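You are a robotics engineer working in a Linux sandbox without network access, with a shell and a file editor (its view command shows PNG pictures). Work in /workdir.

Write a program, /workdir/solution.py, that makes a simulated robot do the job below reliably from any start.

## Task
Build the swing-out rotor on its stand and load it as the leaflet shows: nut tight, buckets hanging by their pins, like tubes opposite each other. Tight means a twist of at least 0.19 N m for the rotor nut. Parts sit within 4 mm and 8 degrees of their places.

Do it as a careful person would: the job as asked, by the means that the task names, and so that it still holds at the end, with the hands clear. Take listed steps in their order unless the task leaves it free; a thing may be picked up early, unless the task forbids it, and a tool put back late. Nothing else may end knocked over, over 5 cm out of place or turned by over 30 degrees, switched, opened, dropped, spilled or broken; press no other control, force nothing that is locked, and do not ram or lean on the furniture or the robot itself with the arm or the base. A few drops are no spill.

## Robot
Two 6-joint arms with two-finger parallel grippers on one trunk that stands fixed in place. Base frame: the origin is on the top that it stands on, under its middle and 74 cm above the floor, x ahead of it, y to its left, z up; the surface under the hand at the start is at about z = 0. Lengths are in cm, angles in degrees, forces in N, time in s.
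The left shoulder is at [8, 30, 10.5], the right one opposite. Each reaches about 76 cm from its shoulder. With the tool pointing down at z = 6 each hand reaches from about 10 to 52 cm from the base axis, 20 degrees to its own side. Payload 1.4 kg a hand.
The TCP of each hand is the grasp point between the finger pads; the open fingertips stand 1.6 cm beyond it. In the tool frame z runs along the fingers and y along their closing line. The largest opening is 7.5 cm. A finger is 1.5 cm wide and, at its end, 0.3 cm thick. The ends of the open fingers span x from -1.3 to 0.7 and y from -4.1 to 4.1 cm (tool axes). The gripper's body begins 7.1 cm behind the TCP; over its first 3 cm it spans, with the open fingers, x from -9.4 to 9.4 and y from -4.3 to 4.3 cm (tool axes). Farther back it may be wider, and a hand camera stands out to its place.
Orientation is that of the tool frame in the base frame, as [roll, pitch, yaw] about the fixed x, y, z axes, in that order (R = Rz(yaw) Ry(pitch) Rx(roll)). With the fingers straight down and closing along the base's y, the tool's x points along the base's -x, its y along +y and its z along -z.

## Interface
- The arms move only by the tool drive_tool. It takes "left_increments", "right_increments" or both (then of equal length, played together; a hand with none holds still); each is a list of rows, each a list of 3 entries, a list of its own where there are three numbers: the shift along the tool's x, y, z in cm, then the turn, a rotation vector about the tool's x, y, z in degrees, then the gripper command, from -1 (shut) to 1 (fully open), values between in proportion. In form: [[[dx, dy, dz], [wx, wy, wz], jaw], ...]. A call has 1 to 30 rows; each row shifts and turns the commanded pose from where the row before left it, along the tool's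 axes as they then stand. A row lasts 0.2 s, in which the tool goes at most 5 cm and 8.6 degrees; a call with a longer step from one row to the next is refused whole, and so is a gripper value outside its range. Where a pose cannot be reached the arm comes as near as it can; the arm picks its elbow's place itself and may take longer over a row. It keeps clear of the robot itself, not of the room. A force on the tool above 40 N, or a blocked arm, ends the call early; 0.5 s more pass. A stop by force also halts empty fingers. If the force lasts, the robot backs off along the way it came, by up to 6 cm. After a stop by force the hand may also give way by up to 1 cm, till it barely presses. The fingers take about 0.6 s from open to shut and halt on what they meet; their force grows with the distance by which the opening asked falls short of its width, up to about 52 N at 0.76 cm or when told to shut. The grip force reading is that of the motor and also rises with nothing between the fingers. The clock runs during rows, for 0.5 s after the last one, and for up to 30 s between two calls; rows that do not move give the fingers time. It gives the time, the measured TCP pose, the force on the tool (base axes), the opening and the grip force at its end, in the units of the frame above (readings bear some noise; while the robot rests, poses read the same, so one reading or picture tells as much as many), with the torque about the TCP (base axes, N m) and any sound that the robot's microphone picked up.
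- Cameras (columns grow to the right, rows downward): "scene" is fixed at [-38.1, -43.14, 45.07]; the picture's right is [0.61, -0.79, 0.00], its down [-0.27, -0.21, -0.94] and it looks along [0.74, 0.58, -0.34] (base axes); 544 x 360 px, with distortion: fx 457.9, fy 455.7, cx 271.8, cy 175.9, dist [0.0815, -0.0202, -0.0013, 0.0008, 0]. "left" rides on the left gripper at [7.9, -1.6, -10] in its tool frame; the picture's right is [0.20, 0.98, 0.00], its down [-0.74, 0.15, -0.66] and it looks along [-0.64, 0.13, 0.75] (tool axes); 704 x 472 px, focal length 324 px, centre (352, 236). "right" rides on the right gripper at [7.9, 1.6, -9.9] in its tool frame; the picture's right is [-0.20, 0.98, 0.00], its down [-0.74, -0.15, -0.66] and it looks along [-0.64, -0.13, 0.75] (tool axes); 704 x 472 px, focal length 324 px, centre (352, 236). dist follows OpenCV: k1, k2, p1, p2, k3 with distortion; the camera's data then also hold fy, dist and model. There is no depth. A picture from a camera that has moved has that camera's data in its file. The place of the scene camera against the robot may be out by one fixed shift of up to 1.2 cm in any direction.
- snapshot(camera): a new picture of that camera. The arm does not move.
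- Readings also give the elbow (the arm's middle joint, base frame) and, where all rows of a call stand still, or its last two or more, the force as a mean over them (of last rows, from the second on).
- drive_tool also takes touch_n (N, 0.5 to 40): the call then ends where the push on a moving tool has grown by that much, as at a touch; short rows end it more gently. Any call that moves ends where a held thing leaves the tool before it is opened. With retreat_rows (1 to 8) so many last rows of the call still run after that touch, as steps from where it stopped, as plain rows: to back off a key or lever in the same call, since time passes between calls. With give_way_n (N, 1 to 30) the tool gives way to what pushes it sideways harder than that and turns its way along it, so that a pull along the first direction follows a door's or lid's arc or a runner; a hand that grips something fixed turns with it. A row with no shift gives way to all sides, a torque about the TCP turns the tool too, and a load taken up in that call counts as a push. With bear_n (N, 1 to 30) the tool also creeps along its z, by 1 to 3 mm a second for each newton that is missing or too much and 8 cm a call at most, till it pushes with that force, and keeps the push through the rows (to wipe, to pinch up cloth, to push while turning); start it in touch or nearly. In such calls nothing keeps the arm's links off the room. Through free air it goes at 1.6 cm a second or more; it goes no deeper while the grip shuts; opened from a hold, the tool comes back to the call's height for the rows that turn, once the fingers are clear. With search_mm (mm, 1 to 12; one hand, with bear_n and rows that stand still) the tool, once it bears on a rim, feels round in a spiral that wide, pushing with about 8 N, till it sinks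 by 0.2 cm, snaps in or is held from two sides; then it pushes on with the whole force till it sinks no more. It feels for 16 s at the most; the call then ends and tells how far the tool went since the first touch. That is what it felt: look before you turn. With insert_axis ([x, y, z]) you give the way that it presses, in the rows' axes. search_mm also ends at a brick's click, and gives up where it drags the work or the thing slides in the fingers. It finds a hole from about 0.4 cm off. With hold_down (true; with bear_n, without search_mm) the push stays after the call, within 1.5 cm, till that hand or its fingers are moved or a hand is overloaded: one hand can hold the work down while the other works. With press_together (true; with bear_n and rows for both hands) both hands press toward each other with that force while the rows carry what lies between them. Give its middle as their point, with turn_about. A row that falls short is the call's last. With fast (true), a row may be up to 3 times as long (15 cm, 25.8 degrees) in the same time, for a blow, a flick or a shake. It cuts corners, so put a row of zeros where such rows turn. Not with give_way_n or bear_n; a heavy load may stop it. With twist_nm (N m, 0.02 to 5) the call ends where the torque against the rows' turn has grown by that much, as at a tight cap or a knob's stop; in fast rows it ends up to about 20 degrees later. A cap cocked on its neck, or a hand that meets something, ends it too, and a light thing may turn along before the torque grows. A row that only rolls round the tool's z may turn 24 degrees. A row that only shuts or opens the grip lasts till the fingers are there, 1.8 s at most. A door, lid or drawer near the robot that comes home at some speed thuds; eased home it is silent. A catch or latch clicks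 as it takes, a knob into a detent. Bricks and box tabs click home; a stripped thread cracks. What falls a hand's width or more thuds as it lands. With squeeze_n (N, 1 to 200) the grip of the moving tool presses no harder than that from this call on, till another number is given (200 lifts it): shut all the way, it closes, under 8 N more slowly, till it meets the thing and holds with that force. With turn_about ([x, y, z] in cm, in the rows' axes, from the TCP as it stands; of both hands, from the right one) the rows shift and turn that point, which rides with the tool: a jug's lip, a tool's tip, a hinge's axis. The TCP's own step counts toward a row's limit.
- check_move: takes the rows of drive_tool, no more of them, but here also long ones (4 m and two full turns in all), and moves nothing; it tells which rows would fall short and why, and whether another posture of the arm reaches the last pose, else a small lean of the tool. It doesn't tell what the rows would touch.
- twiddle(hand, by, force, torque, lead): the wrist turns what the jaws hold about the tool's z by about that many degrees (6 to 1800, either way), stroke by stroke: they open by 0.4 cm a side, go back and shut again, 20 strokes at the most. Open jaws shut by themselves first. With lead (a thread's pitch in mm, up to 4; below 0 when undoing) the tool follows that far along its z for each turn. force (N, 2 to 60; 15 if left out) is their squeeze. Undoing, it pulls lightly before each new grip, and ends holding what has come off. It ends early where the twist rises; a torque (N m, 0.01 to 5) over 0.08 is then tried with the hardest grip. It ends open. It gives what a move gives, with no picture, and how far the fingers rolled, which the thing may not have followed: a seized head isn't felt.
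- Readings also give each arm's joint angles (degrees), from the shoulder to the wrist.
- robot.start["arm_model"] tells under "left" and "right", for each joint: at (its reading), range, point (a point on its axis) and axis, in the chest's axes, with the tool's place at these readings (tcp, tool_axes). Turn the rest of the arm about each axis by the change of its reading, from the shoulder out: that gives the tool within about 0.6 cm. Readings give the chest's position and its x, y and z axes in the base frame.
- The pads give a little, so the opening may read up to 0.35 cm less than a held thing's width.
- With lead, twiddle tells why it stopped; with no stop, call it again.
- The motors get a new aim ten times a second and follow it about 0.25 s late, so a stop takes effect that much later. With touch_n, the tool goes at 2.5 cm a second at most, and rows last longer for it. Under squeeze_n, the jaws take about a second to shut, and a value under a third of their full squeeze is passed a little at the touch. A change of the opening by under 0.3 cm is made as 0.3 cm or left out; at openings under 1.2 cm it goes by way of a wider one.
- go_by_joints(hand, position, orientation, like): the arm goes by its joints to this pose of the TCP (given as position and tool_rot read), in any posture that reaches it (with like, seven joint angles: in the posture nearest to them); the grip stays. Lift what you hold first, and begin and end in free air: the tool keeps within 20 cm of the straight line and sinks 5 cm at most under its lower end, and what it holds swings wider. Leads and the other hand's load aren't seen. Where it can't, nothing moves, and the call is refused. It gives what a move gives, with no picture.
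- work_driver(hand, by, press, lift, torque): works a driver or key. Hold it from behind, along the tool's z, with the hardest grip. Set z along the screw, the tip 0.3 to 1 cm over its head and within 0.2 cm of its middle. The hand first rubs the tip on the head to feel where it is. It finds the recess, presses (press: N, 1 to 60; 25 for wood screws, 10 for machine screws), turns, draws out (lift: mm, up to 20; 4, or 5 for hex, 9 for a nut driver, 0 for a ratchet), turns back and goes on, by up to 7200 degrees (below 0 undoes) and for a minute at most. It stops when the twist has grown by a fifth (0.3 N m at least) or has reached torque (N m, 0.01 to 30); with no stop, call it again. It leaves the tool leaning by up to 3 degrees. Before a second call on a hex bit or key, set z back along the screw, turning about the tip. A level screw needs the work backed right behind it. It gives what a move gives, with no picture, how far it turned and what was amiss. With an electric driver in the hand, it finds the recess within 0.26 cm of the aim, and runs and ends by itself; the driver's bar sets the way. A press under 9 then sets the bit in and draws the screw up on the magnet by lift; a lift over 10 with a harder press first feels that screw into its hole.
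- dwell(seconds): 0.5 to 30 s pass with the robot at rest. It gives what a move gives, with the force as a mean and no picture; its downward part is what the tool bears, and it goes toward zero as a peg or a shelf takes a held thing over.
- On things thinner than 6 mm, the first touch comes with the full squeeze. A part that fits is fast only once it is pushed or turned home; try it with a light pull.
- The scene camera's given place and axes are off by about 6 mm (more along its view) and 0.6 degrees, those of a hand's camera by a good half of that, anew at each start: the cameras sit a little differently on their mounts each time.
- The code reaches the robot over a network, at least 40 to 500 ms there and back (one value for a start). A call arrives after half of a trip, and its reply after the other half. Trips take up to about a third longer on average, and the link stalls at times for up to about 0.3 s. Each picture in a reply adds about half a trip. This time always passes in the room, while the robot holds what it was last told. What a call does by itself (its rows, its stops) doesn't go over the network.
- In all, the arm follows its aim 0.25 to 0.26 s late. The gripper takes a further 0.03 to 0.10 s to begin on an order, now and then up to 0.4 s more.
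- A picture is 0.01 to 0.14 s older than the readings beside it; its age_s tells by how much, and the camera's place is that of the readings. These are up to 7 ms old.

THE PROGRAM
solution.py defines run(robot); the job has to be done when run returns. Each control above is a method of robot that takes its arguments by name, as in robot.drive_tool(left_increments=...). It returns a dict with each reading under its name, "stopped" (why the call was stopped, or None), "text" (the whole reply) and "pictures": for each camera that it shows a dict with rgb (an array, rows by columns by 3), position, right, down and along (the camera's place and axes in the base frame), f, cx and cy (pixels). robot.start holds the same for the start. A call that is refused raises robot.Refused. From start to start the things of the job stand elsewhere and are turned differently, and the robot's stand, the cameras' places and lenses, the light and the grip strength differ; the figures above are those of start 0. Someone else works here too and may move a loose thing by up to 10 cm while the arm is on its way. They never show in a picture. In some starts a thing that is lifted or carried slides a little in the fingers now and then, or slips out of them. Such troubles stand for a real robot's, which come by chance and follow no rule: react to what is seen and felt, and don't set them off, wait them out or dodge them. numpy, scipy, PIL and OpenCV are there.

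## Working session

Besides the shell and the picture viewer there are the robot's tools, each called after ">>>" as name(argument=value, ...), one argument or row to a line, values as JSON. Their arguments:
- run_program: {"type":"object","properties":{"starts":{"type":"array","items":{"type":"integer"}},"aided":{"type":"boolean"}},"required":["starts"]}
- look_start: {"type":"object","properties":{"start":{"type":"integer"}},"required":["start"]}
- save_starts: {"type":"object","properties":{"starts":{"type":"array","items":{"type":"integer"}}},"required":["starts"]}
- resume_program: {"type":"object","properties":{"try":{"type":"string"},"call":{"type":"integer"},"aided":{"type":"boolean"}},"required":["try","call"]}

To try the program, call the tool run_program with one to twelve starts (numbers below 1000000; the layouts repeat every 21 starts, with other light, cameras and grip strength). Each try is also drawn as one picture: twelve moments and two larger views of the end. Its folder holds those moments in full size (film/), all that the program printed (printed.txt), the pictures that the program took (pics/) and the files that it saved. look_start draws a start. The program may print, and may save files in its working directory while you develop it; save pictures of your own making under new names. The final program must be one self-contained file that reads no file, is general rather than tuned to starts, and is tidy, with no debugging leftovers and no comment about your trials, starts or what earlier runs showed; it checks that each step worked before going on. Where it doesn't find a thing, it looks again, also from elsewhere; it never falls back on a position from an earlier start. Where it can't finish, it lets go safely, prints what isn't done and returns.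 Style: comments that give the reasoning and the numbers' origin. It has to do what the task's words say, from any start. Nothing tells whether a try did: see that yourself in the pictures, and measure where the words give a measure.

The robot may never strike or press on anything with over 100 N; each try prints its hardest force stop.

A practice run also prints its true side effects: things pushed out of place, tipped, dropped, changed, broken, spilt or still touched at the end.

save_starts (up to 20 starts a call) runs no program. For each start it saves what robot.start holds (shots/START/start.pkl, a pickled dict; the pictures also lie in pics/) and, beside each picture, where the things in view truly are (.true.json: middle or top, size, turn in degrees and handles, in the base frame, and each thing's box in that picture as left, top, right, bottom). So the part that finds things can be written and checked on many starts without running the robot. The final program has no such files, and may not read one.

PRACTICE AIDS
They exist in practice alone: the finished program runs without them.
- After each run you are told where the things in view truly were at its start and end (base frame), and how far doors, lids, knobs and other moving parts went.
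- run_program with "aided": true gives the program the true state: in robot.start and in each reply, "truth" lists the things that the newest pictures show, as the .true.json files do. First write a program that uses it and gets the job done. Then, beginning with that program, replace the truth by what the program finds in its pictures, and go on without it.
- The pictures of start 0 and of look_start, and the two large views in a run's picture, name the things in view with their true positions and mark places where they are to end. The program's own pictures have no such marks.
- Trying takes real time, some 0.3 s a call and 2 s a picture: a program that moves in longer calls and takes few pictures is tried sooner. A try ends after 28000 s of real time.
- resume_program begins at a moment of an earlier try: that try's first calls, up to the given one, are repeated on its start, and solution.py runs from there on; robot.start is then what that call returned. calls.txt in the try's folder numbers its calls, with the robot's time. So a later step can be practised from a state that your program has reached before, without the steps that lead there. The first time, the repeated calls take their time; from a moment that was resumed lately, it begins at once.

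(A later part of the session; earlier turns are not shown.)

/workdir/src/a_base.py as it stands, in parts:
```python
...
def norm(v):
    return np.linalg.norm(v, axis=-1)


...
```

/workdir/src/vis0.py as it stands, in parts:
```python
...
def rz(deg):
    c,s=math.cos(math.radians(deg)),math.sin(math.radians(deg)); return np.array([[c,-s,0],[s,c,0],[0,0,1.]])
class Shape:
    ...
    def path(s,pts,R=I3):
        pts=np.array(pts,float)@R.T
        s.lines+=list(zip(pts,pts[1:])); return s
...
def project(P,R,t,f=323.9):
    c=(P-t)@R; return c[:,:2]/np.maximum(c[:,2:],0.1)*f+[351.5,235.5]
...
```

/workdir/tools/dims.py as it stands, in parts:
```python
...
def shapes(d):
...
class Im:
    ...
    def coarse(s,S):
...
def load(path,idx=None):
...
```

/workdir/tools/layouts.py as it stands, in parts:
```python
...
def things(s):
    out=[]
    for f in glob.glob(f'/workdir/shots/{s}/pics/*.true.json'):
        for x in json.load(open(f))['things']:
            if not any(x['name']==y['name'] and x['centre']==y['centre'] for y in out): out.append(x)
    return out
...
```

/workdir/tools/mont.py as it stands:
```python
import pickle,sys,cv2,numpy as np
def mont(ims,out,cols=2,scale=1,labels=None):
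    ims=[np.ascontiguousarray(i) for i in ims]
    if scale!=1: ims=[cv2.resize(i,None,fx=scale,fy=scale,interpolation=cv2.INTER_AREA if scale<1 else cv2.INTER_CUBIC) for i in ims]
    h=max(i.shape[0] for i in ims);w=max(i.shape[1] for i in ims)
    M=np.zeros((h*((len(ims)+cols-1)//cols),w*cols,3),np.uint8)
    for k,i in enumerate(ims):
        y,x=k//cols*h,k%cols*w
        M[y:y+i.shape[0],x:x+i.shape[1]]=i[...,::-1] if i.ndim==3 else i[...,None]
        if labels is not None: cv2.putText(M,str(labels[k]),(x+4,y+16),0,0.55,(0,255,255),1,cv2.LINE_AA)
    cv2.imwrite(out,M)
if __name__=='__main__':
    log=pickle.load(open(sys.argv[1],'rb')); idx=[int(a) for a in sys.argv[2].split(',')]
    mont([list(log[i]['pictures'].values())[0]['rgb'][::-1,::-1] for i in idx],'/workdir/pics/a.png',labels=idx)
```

>>> run_program(
  starts=[21,22,23,24,25,26,27,28,29,30,31],
  aided=true,
)

```text
start 21: the program ran to its end; ended at 44 s after 36 calls; force stops 0; side effects: none; picture: runs/007_start21/film.png
truly, at the start (base frame, cm): rotor stand middle [35.1, 18.9, 6.3], turned -13.0 degrees; collar middle [33.8, 2.3, 0.6], turned -135.0 degrees; rotor middle [20.4, 39.6, 1.3], turned 86.0 degrees; thick washer middle [24.2, 21.9, 0.4], turned -73.0 degrees; swing bucket middle [12.7, 56.7, 4.0], turned -167.0 degrees; tube sleeve middle [38.7, 30.3, 4.3], turned 139.0 degrees; yellow tube middle [46.4, -3.7, 6.6], turned -101.0 degrees; swing bucket middle [20.7, 61.7, 4.0], turned -8.0 degrees; tube sleeve middle [18.0, 9.5, 4.3], turned -111.0 degrees; red tube middle [43.9, -16.7, 6.6], turned -101.0 degrees; swing bucket middle [41.5, 46.6, 4.0], turned -25.0 degrees; tube sleeve middle [35.3, -22.6, 4.3], turned -45.0 degrees; yellow tube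 middle [45.6, -8.1, 6.6], turned -101.0 degrees; swing bucket middle [42.6, 37.1, 4.0], turned 100.0 degrees; tube sleeve middle [14.9, -14.1, 4.3], turned -22.0 degrees; red tube middle [44.8, -12.4, 6.6], turned -101.0 degrees
truly, at the end (base frame, cm): rotor stand middle [35.1, 18.9, 6.3], turned -13.0 degrees; collar middle [33.8, 2.3, 0.6], turned -135.0 degrees; rotor middle [20.4, 39.6, 1.3], turned 86.0 degrees; thick washer middle [24.2, 21.9, 0.4], turned -73.0 degrees; swing bucket middle [12.7, 56.7, 4.0], turned -167.0 degrees; tube sleeve middle [38.7, 30.3, 4.3], turned 139.0 degrees; yellow tube middle [46.4, -3.7, 6.6], turned -101.0 degrees; swing bucket middle [20.7, 61.7, 4.0], turned -8.0 degrees; tube sleeve middle [18.0, 9.5, 4.3], turned -111.0 degrees; red tube middle [43.9, -16.7, 6.6], turned -101.0 degrees; swing bucket middle [41.5, 46.6, 4.0], turned -25.0 degrees; tube sleeve middle [35.3, -22.6, 4.3], turned -45.0 degrees; yellow tube middle [45.6, -8.1, 6.6], turned -101.0 degrees; swing bucket middle [42.6, 37.1, 4.0], turned 100.0 degrees; tube sleeve middle [14.9, -14.1, 4.3], turned -22.0 degrees; red tube middle [44.8, -12.4, 6.6], turned -101.0 degrees

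start 22: the program ran to its end; ended at 44 s after 36 calls; force stops 0; side effects: none; picture: runs/007_start22/film.png
truly, at the start (base frame, cm): rotor stand middle [28.1, 6.3, 6.3], turned -29.0 degrees; collar middle [40.7, 12.7, 0.6], turned 122.0 degrees; rotor middle [25.3, 26.2, 1.3], turned -72.0 degrees; thick washer middle [37.0, -42.9, 0.4], turned -68.0 degrees; swing bucket middle [29.0, 42.4, 4.0], turned -98.0 degrees; tube sleeve middle [43.1, -39.0, 4.3], turned -163.0 degrees; yellow tube middle [46.5, -7.5, 6.6], turned -82.0 degrees; swing bucket middle [46.9, 47.9, 4.0], turned -113.0 degrees; tube sleeve middle [32.9, -10.8, 4.3], turned -56.0 degrees; red tube middle [48.3, -20.6, 6.6], turned -82.0 degrees; swing bucket middle [44.2, 35.5, 4.0], turned -51.0 degrees; tube sleeve middle [24.7, -10.3, 4.3], turned -147.0 degrees; yellow tube middle [47.1, -11.9, 6.6], turned -82.0 degrees; swing bucket middle [48.6, 16.1, 4.0], turned 131.0 degrees; tube sleeve middle [12.8, -11.1, 4.3], turned -170.0 degrees; red tube middle [47.7, -16.3, 6.6], turned -82.0 degrees
truly, at the end (base frame, cm): rotor stand middle [28.1, 6.3, 6.3], turned -29.0 degrees; collar middle [40.7, 12.7, 0.6], turned 122.0 degrees; rotor middle [25.3, 26.2, 1.3], turned -72.0 degrees; thick washer middle [37.0, -42.9, 0.4], turned -68.0 degrees; swing bucket middle [29.0, 42.4, 4.0], turned -98.0 degrees; tube sleeve middle [43.1, -39.0, 4.3], turned -163.0 degrees; yellow tube middle [46.5, -7.5, 6.6], turned -82.0 degrees; swing bucket middle [46.9, 47.9, 4.0], turned -113.0 degrees; tube sleeve middle [32.9, -10.8, 4.3], turned -56.0 degrees; red tube middle [48.3, -20.6, 6.6], turned -82.0 degrees; swing bucket middle [44.2, 35.5, 4.0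], turned -51.0 degrees; tube sleeve middle [24.7, -10.3, 4.3], turned -147.0 degrees; yellow tube middle [47.1, -11.9, 6.6], turned -82.0 degrees; swing bucket middle [48.6, 16.1, 4.0], turned 131.0 degrees; tube sleeve middle [12.8, -11.1, 4.3], turned -170.0 degrees; red tube middle [47.7, -16.3, 6.6], turned -82.0 degrees

start 23: the program ran to its end; ended at 42 s after 36 calls; force stops 0; side effects: none; picture: runs/007_start23/film.png
truly, at the start (base frame, cm): rotor stand middle [32.7, 16.0, 6.3], turned 76.0 degrees; collar middle [21.2, 22.9, 0.6], turned -48.0 degrees; rotor middle [19.9, 36.4, 1.3], turned 92.0 degrees; thick washer middle [20.2, -15.2, 0.4], turned 114.0 degrees; swing bucket middle [3.2, 48.2, 4.0], turned -68.0 degrees; tube sleeve middle [-1.5, 10.8, 4.3], turned 116.0 degrees; yellow tube middle [36.6, 1.8, 6.6], turned -89.0 degrees; swing bucket middle [13.4, 52.6, 4.0], turned -147.0 degrees; tube sleeve middle [51.5, -7.6, 4.3], turned -73.0 degrees; red tube middle [36.9, -11.4, 6.6], turned -89.0 degrees; swing bucket middle [29.0, 50.0, 4.0], turned -60.0 degrees; tube sleeve middle [12.2, 15.5, 4.3], turned 79.0 degrees; yellow tube middle [36.7, -2.6, 6.6], turned -89.0 degrees; swing bucket middle [36.6, 30.1, 4.0], turned -82.0 degrees; tube sleeve middle [3.1, 18.0, 4.3], turned 8.0 degrees; red tube middle [36.8, -7.0, 6.6], turned -89.0 degrees
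truly, at the end (base frame, cm): rotor stand middle [32.7, 16.0, 6.3], turned 76.0 degrees; collar middle [21.2, 22.9, 0.6], turned -48.0 degrees; rotor middle [19.9, 36.4, 1.3], turned 92.0 degrees; thick washer middle [20.2, -15.2, 0.4], turned 114.0 degrees; swing bucket middle [3.2, 48.2, 4.0], turned -68.0 degrees; tube sleeve middle [-1.5, 10.8, 4.3], turned 116.0 degrees; yellow tube middle [36.6, 1.8, 6.6], turned -89.0 degrees; swing bucket middle [13.4, 52.6, 4.0], turned -147.0 degrees; tube sleeve middle [51.5, -7.6, 4.3], turned -73.0 degrees; red tube middle [36.9, -11.4, 6.6], turned -89.0 degrees; swing bucket middle [29.0, 50.0, 4.0], turned -60.0 degrees; tube sleeve middle [12.2, 15.5, 4.3], turned 79.0 degrees; yellow tube middle [36.7, -2.6, 6.6], turned -89.0 degrees; swing bucket middle [36.6, 30.1, 4.0], turned -82.0 degrees; tube sleeve middle [3.1, 18.0, 4.3], turned 8.0 degrees; red tube middle [36.8, -7.0, 6.6], turned -89.0 degrees

start 24: the program ran to its end; ended at 46 s after 36 calls; force stops 0; side effects: none; picture: runs/007_start24/film.png
truly, at the start (base frame, cm): rotor stand middle [31.3, 17.8, 6.3], turned 10.0 degrees; collar middle [24.9, -25.9, 0.6], turned -126.0 degrees; rotor middle [24.6, 34.9, 1.3], turned -91.0 degrees; thick washer middle [16.7, 16.0, 0.4], turned -102.0 degrees; swing bucket middle [16.1, 49.9, 4.0], turned -170.0 degrees; tube sleeve middle [28.0, 0.0, 4.3], turned 4.0 degrees; yellow tube middle [37.2, -6.7, 6.6], turned -92.0 degrees; swing bucket middle [26.9, 53.2, 4.0], turned 161.0 degrees; tube sleeve middle [15.0, 2.1, 4.3], turned 78.0 degrees; red tube middle [36.8, -19.9, 6.6], turned -92.0 degrees; swing bucket middle [41.0, 39.4, 4.0], turned -19.0 degrees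; tube sleeve middle [18.1, -5.0, 4.3], turned -81.0 degrees; yellow tube middle [37.1, -11.1, 6.6], turned -92.0 degrees; swing bucket middle [39.5, 30.7, 4.0], turned -53.0 degrees; tube sleeve middle [36.3, 0.1, 4.3], turned -87.0 degrees; red tube middle [36.9, -15.5, 6.6], turned -92.0 degrees
truly, at the end (base frame, cm): rotor stand middle [31.3, 17.8, 6.3], turned 10.0 degrees; collar middle [24.9, -25.9, 0.6], turned -126.0 degrees; rotor middle [24.6, 34.9, 1.3], turned -91.0 degrees; thick washer middle [16.7, 16.0, 0.4], turned -102.0 degrees; swing bucket middle [16.1, 49.9, 4.0], turned -170.0 degrees; tube sleeve middle [28.0, 0.0, 4.3], turned 4.0 degrees; yellow tube middle [37.2, -6.7, 6.6], turned -92.0 degrees; swing bucket middle [26.9, 53.2, 4.0], turned 161.0 degrees; tube sleeve middle [15.0, 2.1, 4.3], turned 78.0 degrees; red tube middle [36.8, -19.9, 6.6], turned -92.0 degrees; swing bucket middle [41.0, 39.4, 4.0], turned -19.0 degrees; tube sleeve middle [18.1, -5.0, 4.3], turned -81.0 degrees; yellow tube middle [37.1, -11.1, 6.6], turned -92.0 degrees; swing bucket middle [39.5, 30.7, 4.0], turned -53.0 degrees; tube sleeve middle [36.3, 0.1, 4.3], turned -87.0 degrees; red tube middle [36.9, -15.5, 6.6], turned -92.0 degrees

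start 25: the program ran to its end; ended at 42 s after 36 calls; force stops 0; side effects: none; picture: runs/007_start25/film.png
truly, at the start (base frame, cm): rotor stand middle [33.0, 8.2, 6.3], turned -2.0 degrees; collar middle [51.0, -27.4, 0.6], turned -93.0 degrees; rotor middle [22.0, 31.2, 1.3], turned 162.0 degrees; thick washer middle [20.2, -4.8, 0.4], turned -47.0 degrees; tube sleeve middle [23.9, -11.9, 4.3], turned -96.0 degrees; yellow tube middle [45.4, -4.9, 6.6], turned -84.0 degrees; swing bucket middle [37.1, 49.8, 4.0], turned -57.0 degrees; tube sleeve middle [21.4, -24.6, 4.3], turned -102.0 degrees; red tube middle [46.8, -18.1, 6.6], turned -84.0 degrees; swing bucket middle [54.6, 36.4, 4.0], turned 44.0 degrees; tube sleeve middle [28.1, -5.7, 4.3], turned -168.0 degrees; yellow tube middle [45.9, -9.3, 6.6], turned -84.0 degrees; swing bucket middle [41.6, 31.7, 4.0], turned 136.0 degrees; tube sleeve middle [34.5, -32.6, 4.3], turned -121.0 degrees; red tube middle [46.3, -13.7, 6.6], turned -84.0 degrees; rotor nut middle [15.8, -19.7, 0.9], turned 79.0 degrees
truly, at the end (base frame, cm): rotor stand middle [33.0, 8.2, 6.3], turned -2.0 degrees; collar middle [51.0, -27.4, 0.6], turned -93.0 degrees; rotor middle [22.0, 31.2, 1.3], turned 162.0 degrees; thick washer middle [20.2, -4.8, 0.4], turned -47.0 degrees; swing bucket middle [25.1, 45.9, 4.0], turned 155.0 degrees; tube sleeve middle [23.9, -11.9, 4.3], turned -96.0 degrees; yellow tube middle [45.4, -4.9, 6.6], turned -84.0 degrees; swing bucket middle [37.1, 49.8, 4.0], turned -57.0 degrees; tube sleeve middle [21.4, -24.6, 4.3], turned -102.0 degrees; red tube middle [46.8, -18.1, 6.6], turned -84.0 degrees; swing bucket middle [54.6, 36.4, 4.0], turned 44.0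 degrees; tube sleeve middle [28.1, -5.7, 4.3], turned -168.0 degrees; yellow tube middle [45.9, -9.3, 6.6], turned -84.0 degrees; swing bucket middle [41.6, 31.7, 4.0], turned 136.0 degrees; tube sleeve middle [34.5, -32.6, 4.3], turned -121.0 degrees; red tube middle [46.3, -13.7, 6.6], turned -84.0 degrees

start 26: the program ran to its end; ended at 48 s after 36 calls; force stops 0; side effects: none; picture: runs/007_start26/film.png
truly, at the start (base frame, cm): rotor stand middle [33.1, 14.1, 6.3], turned 105.0 degrees; collar middle [15.0, 4.6, 0.6], turned -137.0 degrees; rotor middle [27.9, 38.3, 1.3], turned 101.0 degrees; thick washer middle [39.8, -33.3, 0.4], turned -111.0 degrees; swing bucket middle [9.6, 51.3, 4.0], turned 49.0 degrees; tube sleeve middle [30.3, -11.4, 4.3], turned -112.0 degrees; yellow tube middle [46.4, -12.5, 6.6], turned -94.0 degrees; swing bucket middle [24.7, 57.4, 4.0], turned -157.0 degrees; red tube middle [45.4, -25.6, 6.6], turned -94.0 degrees; swing bucket middle [53.8, 35.2, 4.0], turned -138.0 degrees; tube sleeve middle [35.0, -1.2, 4.3], turned 32.0 degrees; yellow tube middle [46.1, -16.8, 6.6], turned -94.0 degrees; swing bucket middle [43.9, 29.8, 4.0], turned -121.0 degrees; tube sleeve middle [28.3, -23.4, 4.3], turned -112.0 degrees; red tube middle [45.7, -21.2, 6.6], turned -94.0 degrees; rotor nut middle [19.7, -22.3, 0.9], turned 5.0 degrees
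truly, at the end (base frame, cm): rotor stand middle [33.1, 14.1, 6.3], turned 105.0 degrees; collar middle [15.0, 4.6, 0.6], turned -137.0 degrees; rotor middle [27.9, 38.3, 1.3], turned 101.0 degrees; thick washer middle [39.8, -33.3, 0.4], turned -111.0 degrees; swing bucket middle [9.6, 51.3, 4.0], turned 49.0 degrees; tube sleeve middle [30.3, -11.4, 4.3], turned -112.0 degrees; yellow tube middle [46.4, -12.5, 6.6], turned -94.0 degrees; swing bucket middle [24.7, 57.4, 4.0], turned -157.0 degrees; tube sleeve middle [23.9, -6.3, 4.3], turned 61.0 degrees; red tube middle [45.4, -25.6, 6.6], turned -94.0 degrees; swing bucket middle [53.8, 35.2, 4.0], turned -138.0 degrees; tube sleeve middle [35.0, -1.2, 4.3], turned 32.0 degrees; yellow tube middle [46.1, -16.8, 6.6], turned -94.0 degrees; swing bucket middle [43.9, 29.8, 4.0], turned -121.0 degrees; tube sleeve middle [28.3, -23.4, 4.3], turned -112.0 degrees; red tube middle [45.7, -21.2, 6.6], turned -94.0 degrees

start 27: the program ran to its end; ended at 43 s after 36 calls; force stops 0; side effects: none; picture: runs/007_start27/film.png
truly, at the start (base frame, cm): rotor stand middle [33.0, 17.5, 6.3], turned 26.0 degrees; collar middle [18.4, 24.1, 0.6], turned 73.0 degrees; rotor middle [25.8, 40.8, 1.3], turned -84.0 degrees; thick washer middle [45.4, 13.6, 0.4], turned -8.0 degrees; swing bucket middle [20.6, 55.3, 4.0], turned -115.0 degrees; tube sleeve middle [57.0, -13.8, 4.3], turned 169.0 degrees; yellow tube middle [37.6, -4.8, 6.6], turned -69.0 degrees; swing bucket middle [32.2, 57.2, 4.0], turned 52.0 degrees; tube sleeve middle [29.9, -24.0, 4.3], turned 17.0 degrees; red tube middle [42.4, -17.1, 6.6], turned -69.0 degrees; swing bucket middle [51.9, 49.0, 4.0], turned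 19.0 degrees; tube sleeve middle [8.4, 11.2, 4.3], turned 24.0 degrees; yellow tube middle [39.2, -8.9, 6.6], turned -69.0 degrees; swing bucket middle [44.2, 34.8, 4.0], turned 80.0 degrees; red tube middle [40.8, -13.0, 6.6], turned -69.0 degrees; rotor nut middle [27.5, -4.7, 0.9], turned 70.0 degrees
truly, at the end (base frame, cm): rotor stand middle [33.0, 17.5, 6.3], turned 26.0 degrees; collar middle [18.4, 24.1, 0.6], turned 73.0 degrees; rotor middle [25.8, 40.8, 1.3], turned -84.0 degrees; thick washer middle [45.4, 13.6, 0.4], turned -8.0 degrees; swing bucket middle [20.6, 55.3, 4.0], turned -115.0 degrees; tube sleeve middle [57.0, -13.8, 4.3], turned 169.0 degrees; yellow tube middle [37.6, -4.8, 6.6], turned -69.0 degrees; swing bucket middle [32.2, 57.2, 4.0], turned 52.0 degrees; tube sleeve middle [29.9, -24.0, 4.3], turned 17.0 degrees; swing bucket middle [51.9, 49.0, 4.0], turned 19.0 degrees; yellow tube middle [39.2, -8.9, 6.6], turned -69.0 degrees; swing bucket middle [44.2, 34.8, 4.0], turned 80.0 degrees; tube sleeve middle [16.9, 2.0, 4.3], turned -16.0 degrees; red tube middle [40.8, -13.0, 6.6], turned -69.0 degrees; rotor nut middle [27.5, -4.7, 0.9], turned 70.0 degrees

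start 28: the program ran to its end; ended at 42 s after 36 calls; force stops 0; side effects: none; picture: runs/007_start28/film.png
truly, at the start (base frame, cm): rotor stand middle [33.2, 14.5, 6.3], turned 75.0 degrees; collar middle [22.4, -2.9, 0.6], turned -87.0 degrees; rotor middle [26.9, 33.6, 1.3], turned -103.0 degrees; thick washer middle [24.3, -21.2, 0.4], turned -160.0 degrees; swing bucket middle [26.9, 47.8, 4.0], turned 127.0 degrees; tube sleeve middle [29.4, 2.8, 4.3], turned -85.0 degrees; swing bucket middle [35.9, 54.5, 4.0], turned -42.0 degrees; tube sleeve middle [9.5, -8.9, 4.3], turned 8.0 degrees; red tube middle [38.3, -19.8, 6.6], turned -99.0 degrees; swing bucket middle [45.5, 39.8, 4.0], turned -114.0 degrees; tube sleeve middle [16.6, 7.0, 4.3], turned -50.0 degrees; yellow tube middle [39.7, -11.2, 6.6], turned -99.0 degrees; swing bucket middle [40.9, 27.5, 4.0], turned -10.0 degrees; tube sleeve middle [30.8, -4.3, 4.3], turned 141.0 degrees; red tube middle [39.0, -15.5, 6.6], turned -99.0 degrees; tube holder middle [39.4, -13.3, 3.5], turned -99.0 degrees
truly, at the end (base frame, cm): rotor stand middle [33.2, 14.5, 6.3], turned 75.0 degrees; collar middle [22.4, -2.9, 0.6], turned -87.0 degrees; rotor middle [26.9, 33.6, 1.3], turned -103.0 degrees; thick washer middle [24.3, -21.2, 0.4], turned -160.0 degrees; swing bucket middle [26.9, 47.8, 4.0], turned 127.0 degrees; tube sleeve middle [29.4, 2.8, 4.3], turned -85.0 degrees; yellow tube middle [40.4, -6.8, 6.6], turned -99.0 degrees; swing bucket middle [35.9, 54.5, 4.0], turned -42.0 degrees; tube sleeve middle [9.5, -8.9, 4.3], turned 8.0 degrees; red tube middle [38.3, -19.8, 6.6], turned -99.0 degrees; swing bucket middle [45.5, 39.8, 4.0], turned -114.0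 degrees; tube sleeve middle [16.6, 7.0, 4.3], turned -50.0 degrees; yellow tube middle [39.7, -11.2, 6.6], turned -99.0 degrees; swing bucket middle [40.9, 27.5, 4.0], turned -10.0 degrees; red tube middle [39.0, -15.5, 6.6], turned -99.0 degrees; rotor nut middle [17.7, -14.8, 0.9], turned 69.0 degrees

start 29: the program ran to its end; ended at 48 s after 36 calls; force stops 0; side effects: none; picture: runs/007_start29/film.png
truly, at the start (base frame, cm): rotor stand middle [39.4, 22.1, 6.3], turned -140.0 degrees; collar middle [22.1, 15.6, 0.6], turned 163.0 degrees; rotor middle [46.8, 39.1, 1.3], turned -145.0 degrees; thick washer middle [42.2, -17.7, 0.4], turned -105.0 degrees; swing bucket middle [40.2, 62.9, 4.0], turned 57.0 degrees; tube sleeve middle [36.5, 5.9, 4.3], turned 54.0 degrees; yellow tube middle [32.2, -1.1, 6.6], turned -131.0 degrees; swing bucket middle [58.2, 54.8, 4.0], turned -131.0 degrees; tube sleeve middle [8.1, -8.5, 4.3], turned -101.0 degrees; red tube middle [23.7, -11.1, 6.6], turned -131.0 degrees; swing bucket middle [70.6, 30.2, 4.0], turned 143.0 degrees; tube sleeve middle [16.7, -1.4, 4.3], turned 23.0 degrees; yellow tube middle [29.4, -4.4, 6.6], turned -131.0 degrees; swing bucket middle [59.5, 21.8, 4.0], turned -64.0 degrees; tube sleeve middle [25.3, 7.9, 4.3], turned -70.0 degrees; red tube middle [26.5, -7.7, 6.6], turned -131.0 degrees
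truly, at the end (base frame, cm): rotor stand middle [39.4, 22.1, 6.3], turned -140.0 degrees; collar middle [22.1, 15.6, 0.6], turned 163.0 degrees; rotor middle [46.8, 39.1, 1.3], turned -145.0 degrees; thick washer middle [42.2, -17.7, 0.4], turned -105.0 degrees; swing bucket middle [40.2, 62.9, 4.0], turned 57.0 degrees; tube sleeve middle [36.5, 5.9, 4.3], turned 54.0 degrees; yellow tube middle [32.2, -1.1, 6.6], turned -131.0 degrees; swing bucket middle [58.2, 54.8, 4.0], turned -131.0 degrees; tube sleeve middle [8.1, -8.5, 4.3], turned -101.0 degrees; red tube middle [23.7, -11.1, 6.6], turned -131.0 degrees; swing bucket middle [70.6, 30.2, 4.0], turned 143.0 degrees; tube sleeve middle [16.7, -1.4, 4.3], turned 23.0 degrees; yellow tube middle [29.4, -4.4, 6.6], turned -131.0 degrees; swing bucket middle [59.5, 21.8, 4.0], turned -64.0 degrees; tube sleeve middle [25.3, 7.9, 4.3], turned -70.0 degrees; red tube middle [26.5, -7.7, 6.6], turned -131.0 degrees

start 30: the program ran to its end; ended at 53 s after 36 calls; force stops 0; side effects: none; picture: runs/007_start30/film.png
truly, at the start (base frame, cm): rotor stand middle [39.9, 17.5, 6.3], turned -77.0 degrees; collar middle [22.6, 19.7, 0.6], turned 104.0 degrees; rotor middle [30.5, 35.0, 1.3], turned -90.0 degrees; thick washer middle [29.3, 5.5, 0.4], turned -5.0 degrees; swing bucket middle [12.3, 42.4, 4.0], turned 40.0 degrees; tube sleeve middle [10.4, 2.3, 4.3], turned 121.0 degrees; yellow tube middle [39.3, 4.0, 6.6], turned -96.0 degrees; swing bucket middle [25.2, 53.6, 4.0], turned -63.0 degrees; tube sleeve middle [17.5, -23.3, 4.3], turned 54.0 degrees; red tube middle [37.9, -9.1, 6.6], turned -96.0 degrees; swing bucket middle [46.6, 43.1, 4.0], turned -81.0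 degrees; yellow tube middle [38.8, -0.3, 6.6], turned -96.0 degrees; swing bucket middle [44.8, 31.3, 4.0], turned 2.0 degrees; tube sleeve middle [40.5, -20.3, 4.3], turned 80.0 degrees; red tube middle [38.4, -4.7, 6.6], turned -96.0 degrees; leaflet middle [63.6, 13.4, 13.3], turned -93.0 degrees
truly, at the end (base frame, cm): rotor stand middle [39.9, 17.5, 6.3], turned -77.0 degrees; collar middle [22.6, 19.7, 0.6], turned 104.0 degrees; rotor middle [30.5, 35.0, 1.3], turned -90.0 degrees; thick washer middle [29.3, 5.5, 0.4], turned -5.0 degrees; swing bucket middle [12.3, 42.4, 4.0], turned 40.0 degrees; swing bucket middle [25.2, 53.6, 4.0], turned -63.0 degrees; red tube middle [37.9, -9.1, 6.6], turned -96.0 degrees; swing bucket middle [46.6, 43.1, 4.0], turned -81.0 degrees; tube sleeve middle [14.0, 12.6, 4.3], turned 169.0 degrees; yellow tube middle [38.8, -0.3, 6.6], turned -96.0 degrees; swing bucket middle [44.8, 31.3, 4.0], turned 2.0 degrees; tube sleeve middle [40.5, -20.3, 4.3], turned 80.0 degrees; red tube middle [38.4, -4.7, 6.6], turned -96.0 degrees; rotor nut middle [24.7, -10.6, 0.9], turned -55.0 degrees

start 31: the program ran to its end; ended at 56 s after 36 calls; force stops 0; side effects: none; picture: runs/007_start31/film.png
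truly, at the start (base frame, cm): rotor stand middle [30.1, 2.3, 6.3], turned -35.0 degrees; collar middle [31.2, -21.5, 0.6], turned -89.0 degrees; rotor middle [29.4, 24.1, 1.3], turned 25.0 degrees; thick washer middle [17.0, -1.7, 0.4], turned 128.0 degrees; swing bucket middle [15.4, 45.0, 4.0], turned 152.0 degrees; tube sleeve middle [17.7, -30.4, 4.3], turned 36.0 degrees; yellow tube middle [49.5, -11.8, 6.6], turned -106.0 degrees; swing bucket middle [42.5, 44.8, 4.0], turned 100.0 degrees; tube sleeve middle [37.9, -11.0, 4.3], turned 137.0 degrees; red tube middle [45.8, -24.5, 6.6], turned -106.0 degrees; swing bucket middle [51.6, 32.3, 4.0], turned 46.0 degrees; tube sleeve middle [25.3, -35.5, 4.3], turned -177.0 degrees; yellow tube middle [48.3, -16.0, 6.6], turned -106.0 degrees; swing bucket middle [44.0, 15.8, 4.0], turned -6.0 degrees; tube sleeve middle [55.4, -37.4, 4.3], turned 142.0 degrees; red tube middle [47.1, -20.2, 6.6], turned -106.0 degrees
truly, at the end (base frame, cm): rotor stand middle [30.1, 2.3, 6.3], turned -35.0 degrees; collar middle [31.2, -21.5, 0.6], turned -89.0 degrees; rotor middle [29.4, 24.1, 1.3], turned 25.0 degrees; thick washer middle [17.0, -1.7, 0.4], turned 128.0 degrees; swing bucket middle [15.4, 45.0, 4.0], turned 152.0 degrees; tube sleeve middle [17.7, -30.4, 4.3], turned 36.0 degrees; yellow tube middle [49.5, -11.8, 6.6], turned -106.0 degrees; swing bucket middle [42.5, 44.8, 4.0], turned 100.0 degrees; tube sleeve middle [37.9, -11.0, 4.3], turned 137.0 degrees; red tube middle [45.8, -24.5, 6.6], turned -106.0 degrees; swing bucket middle [51.6, 32.3, 4.0], turned 46.0 degrees; tube sleeve middle [25.3, -35.5, 4.3], turned -177.0 degrees; swing bucket middle [44.0, 15.8, 4.0], turned -6.0 degrees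; tube sleeve middle [55.4, -37.4, 4.3], turned 142.0 degrees; rotor nut middle [22.3, -10.6, 0.9], turned 81.0 degrees
```

```bash
cd /workdir
python3 -c "
import pickle,sys;sys.path.append('tools')
from mont import mont
st,log=pickle.load(open('runs/007_start23/log.pkl','rb'))
mont([list(e['pictures'].values())[0]['rgb'][::-1,::-1] for e in log],'pics/a.png',cols=4,scale=0.55,labels=range(20))"
```

```text
(no output)
```

View /workdir/pics/a.png

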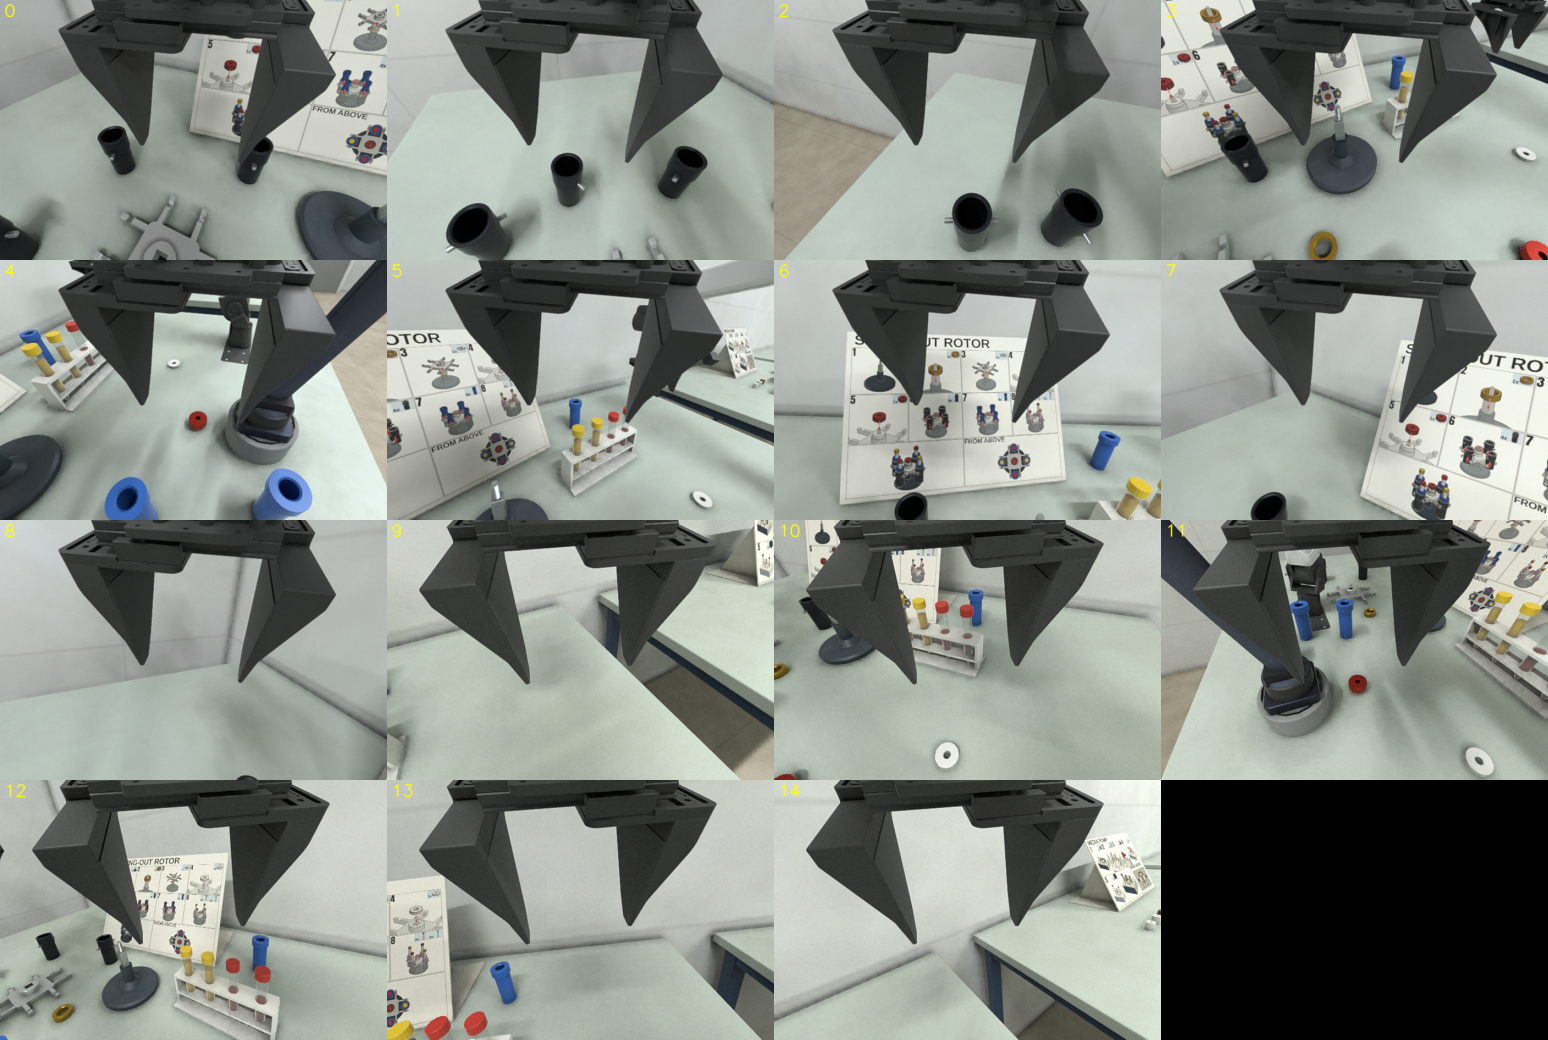

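```bash
cd /workdir; cat > /tmp/t.py <<'E'
import sys;sys.path.append('/workdir/tools')
from dims import *
S=shapes(D);stat={}
pts={'tube sleeve':[(0,0,3),(0,0,5),(1.4,0,8.6),(-1.4,0,8.6)],'swing bucket':[(0,0,2),(0,0,4),(0,0,7)],'collar':[(1.42,0,1.2),(0,1.42,1.2),(-1.42,0,1.2),(0,-1.42,1.2)],'thick washer':[(1,0,.8),(0,1,.8),(-1,0,.8)],'rotor nut':[(1,0,1.8),(0,1,1.8),(-1,0,1.8)],'rotor stand':[(4,0,1.6),(0,4,1.6),(-4,0,1.6),(0,-4,1.6)],'rotor':[(2.7,2.7,1.2),(-2.7,2.7,1.2),(2.7,-2.7,1.2),(-2.7,-2.7,1.2),(1.3,0,2.6)],'red tube':[(0,0,11.9),(0,0,11.3)],'yellow tube':[(0,0,11.9),(0,0,11.3)]}
out={}
for st in range(21,32):
    start,log=pickle.load(open(f'/workdir/runs/007_start{st}/log.pkl','rb'));pickle.dump(log,open('/tmp/l.pkl','wb'))
    ims=load('/tmp/l.pkl',(0,3,4,10,11))
    for i,m in ims.items():
        try: m.coarse(S)
        except Exception as e: continue
        if m.q<0.6: continue
        out[st,i]=(m.R,m.t,m.q)
        L=np.log(cv2.GaussianBlur(m.rgb.astype(np.float32),(0,0),1.2)+4);F=np.dstack([L[...,0]-L[...,1],L[...,2]-L[...,1],L[...,1]])
        low=F[:200][~m.mask[:200]];tab=np.median(low,0);stat.setdefault('table',[]).append(tab)
        for x in m.things:
            if x['name'] not in pts: continue
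            P=np.array(pts[x['name']])@rz(x['yaw']).T+[*x['centre'][:2],x['foot_top_z'][0]]
            for p,u in zip(P,project(P,m.R,m.t).round().astype(int)):
                if 2<u[0]<700 and 2<u[1]<468 and not m.mask[u[1],u[0]] and np.linalg.norm(p-m.t)<40: stat.setdefault(x['name'],[]).append(F[u[1],u[0]]-tab)
for k,v in stat.items(): print(k,len(v),np.percentile(v,[3,15,50,85,97],axis=0).T.round(2).tolist())
pickle.dump(out,open('/tmp/poses2.pkl','wb'))
E
time python3 /tmp/t.py | sed 's/0000[0-9]*//g; s/9999[0-9]*/9/g'
```

```text
table 53 [[-0.06, -0.04, -0.02, 0.01, 0.03], [-0.11, -0.1, -0.08, -0.06, -0.03], [4.87, 4.98, 5.09, 5.16, 5.21]]
rotor stand 85 [[-0.06, -0.05, -0.03, -0.02, -0.01], [0.09, 0.11, 0.13, 0.14, 0.15], [-1.23, -1.09, -0.92, -0.79, -0.73]]
rotor 74 [[0.03, 0.03, 0.04, 0.04, 0.05], [0.03, 0.03, 0.04, 0.05, 0.05], [-0.21, -0.14, -0.05, 0.01, 0.04]]
swing bucket 89 [[-0.06, -0.05, -0.03, 0.02, 0.08], [0.02, 0.04, 0.06, 0.09, 0.14], [-3.41, -2.76, -1.7, -1.55, -0.86]]
collar 62 [[0.23, 0.27, 0.29, 0.3, 0.31], [-1.08, -1.03, -0.96, -0.76, -0.58], [-0.62, -0.57, -0.51, -0.4, -0.28]]
thick washer 48 [[0.04, 0.04, 0.05, 0.05, 0.05], [0.01, 0.02, 0.02, 0.03, 0.03], [-0.09, 0.07, 0.24, 0.3, 0.37]]
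tube sleeve 251 [[-0.5, -0.47, -0.42, -0.36, -0.29], [0.48, 0.52, 0.57, 0.59, 0.61], [-0.99, -0.9, -0.7, -0.47, -0.38]]
yellow tube 45 [[0.18, 0.18, 0.19, 0.2, 0.2], [-1.16, -1.12, -0.99, -0.92, -0.83], [-0.16, -0.1, 0.01, 0.13, 0.23]]
red tube 26 [[0.87, 0.9, 0.98, 1.06, 1.08], [-0.08, -0.07, -0.04, -0.03, -0.03], [-1.17, -1.09, -0.98, -0.88, -0.75]]
rotor nut 22 [[1.19, 1.21, 1.23, 1.26, 1.27], [-0.23, -0.21, -0.2, -0.18, -0.17], [-1.65, -1.56, -1.47, -1.38, -1.33]]
real	1m8.320s
user	1m8.169s
sys	0m0.171s
```

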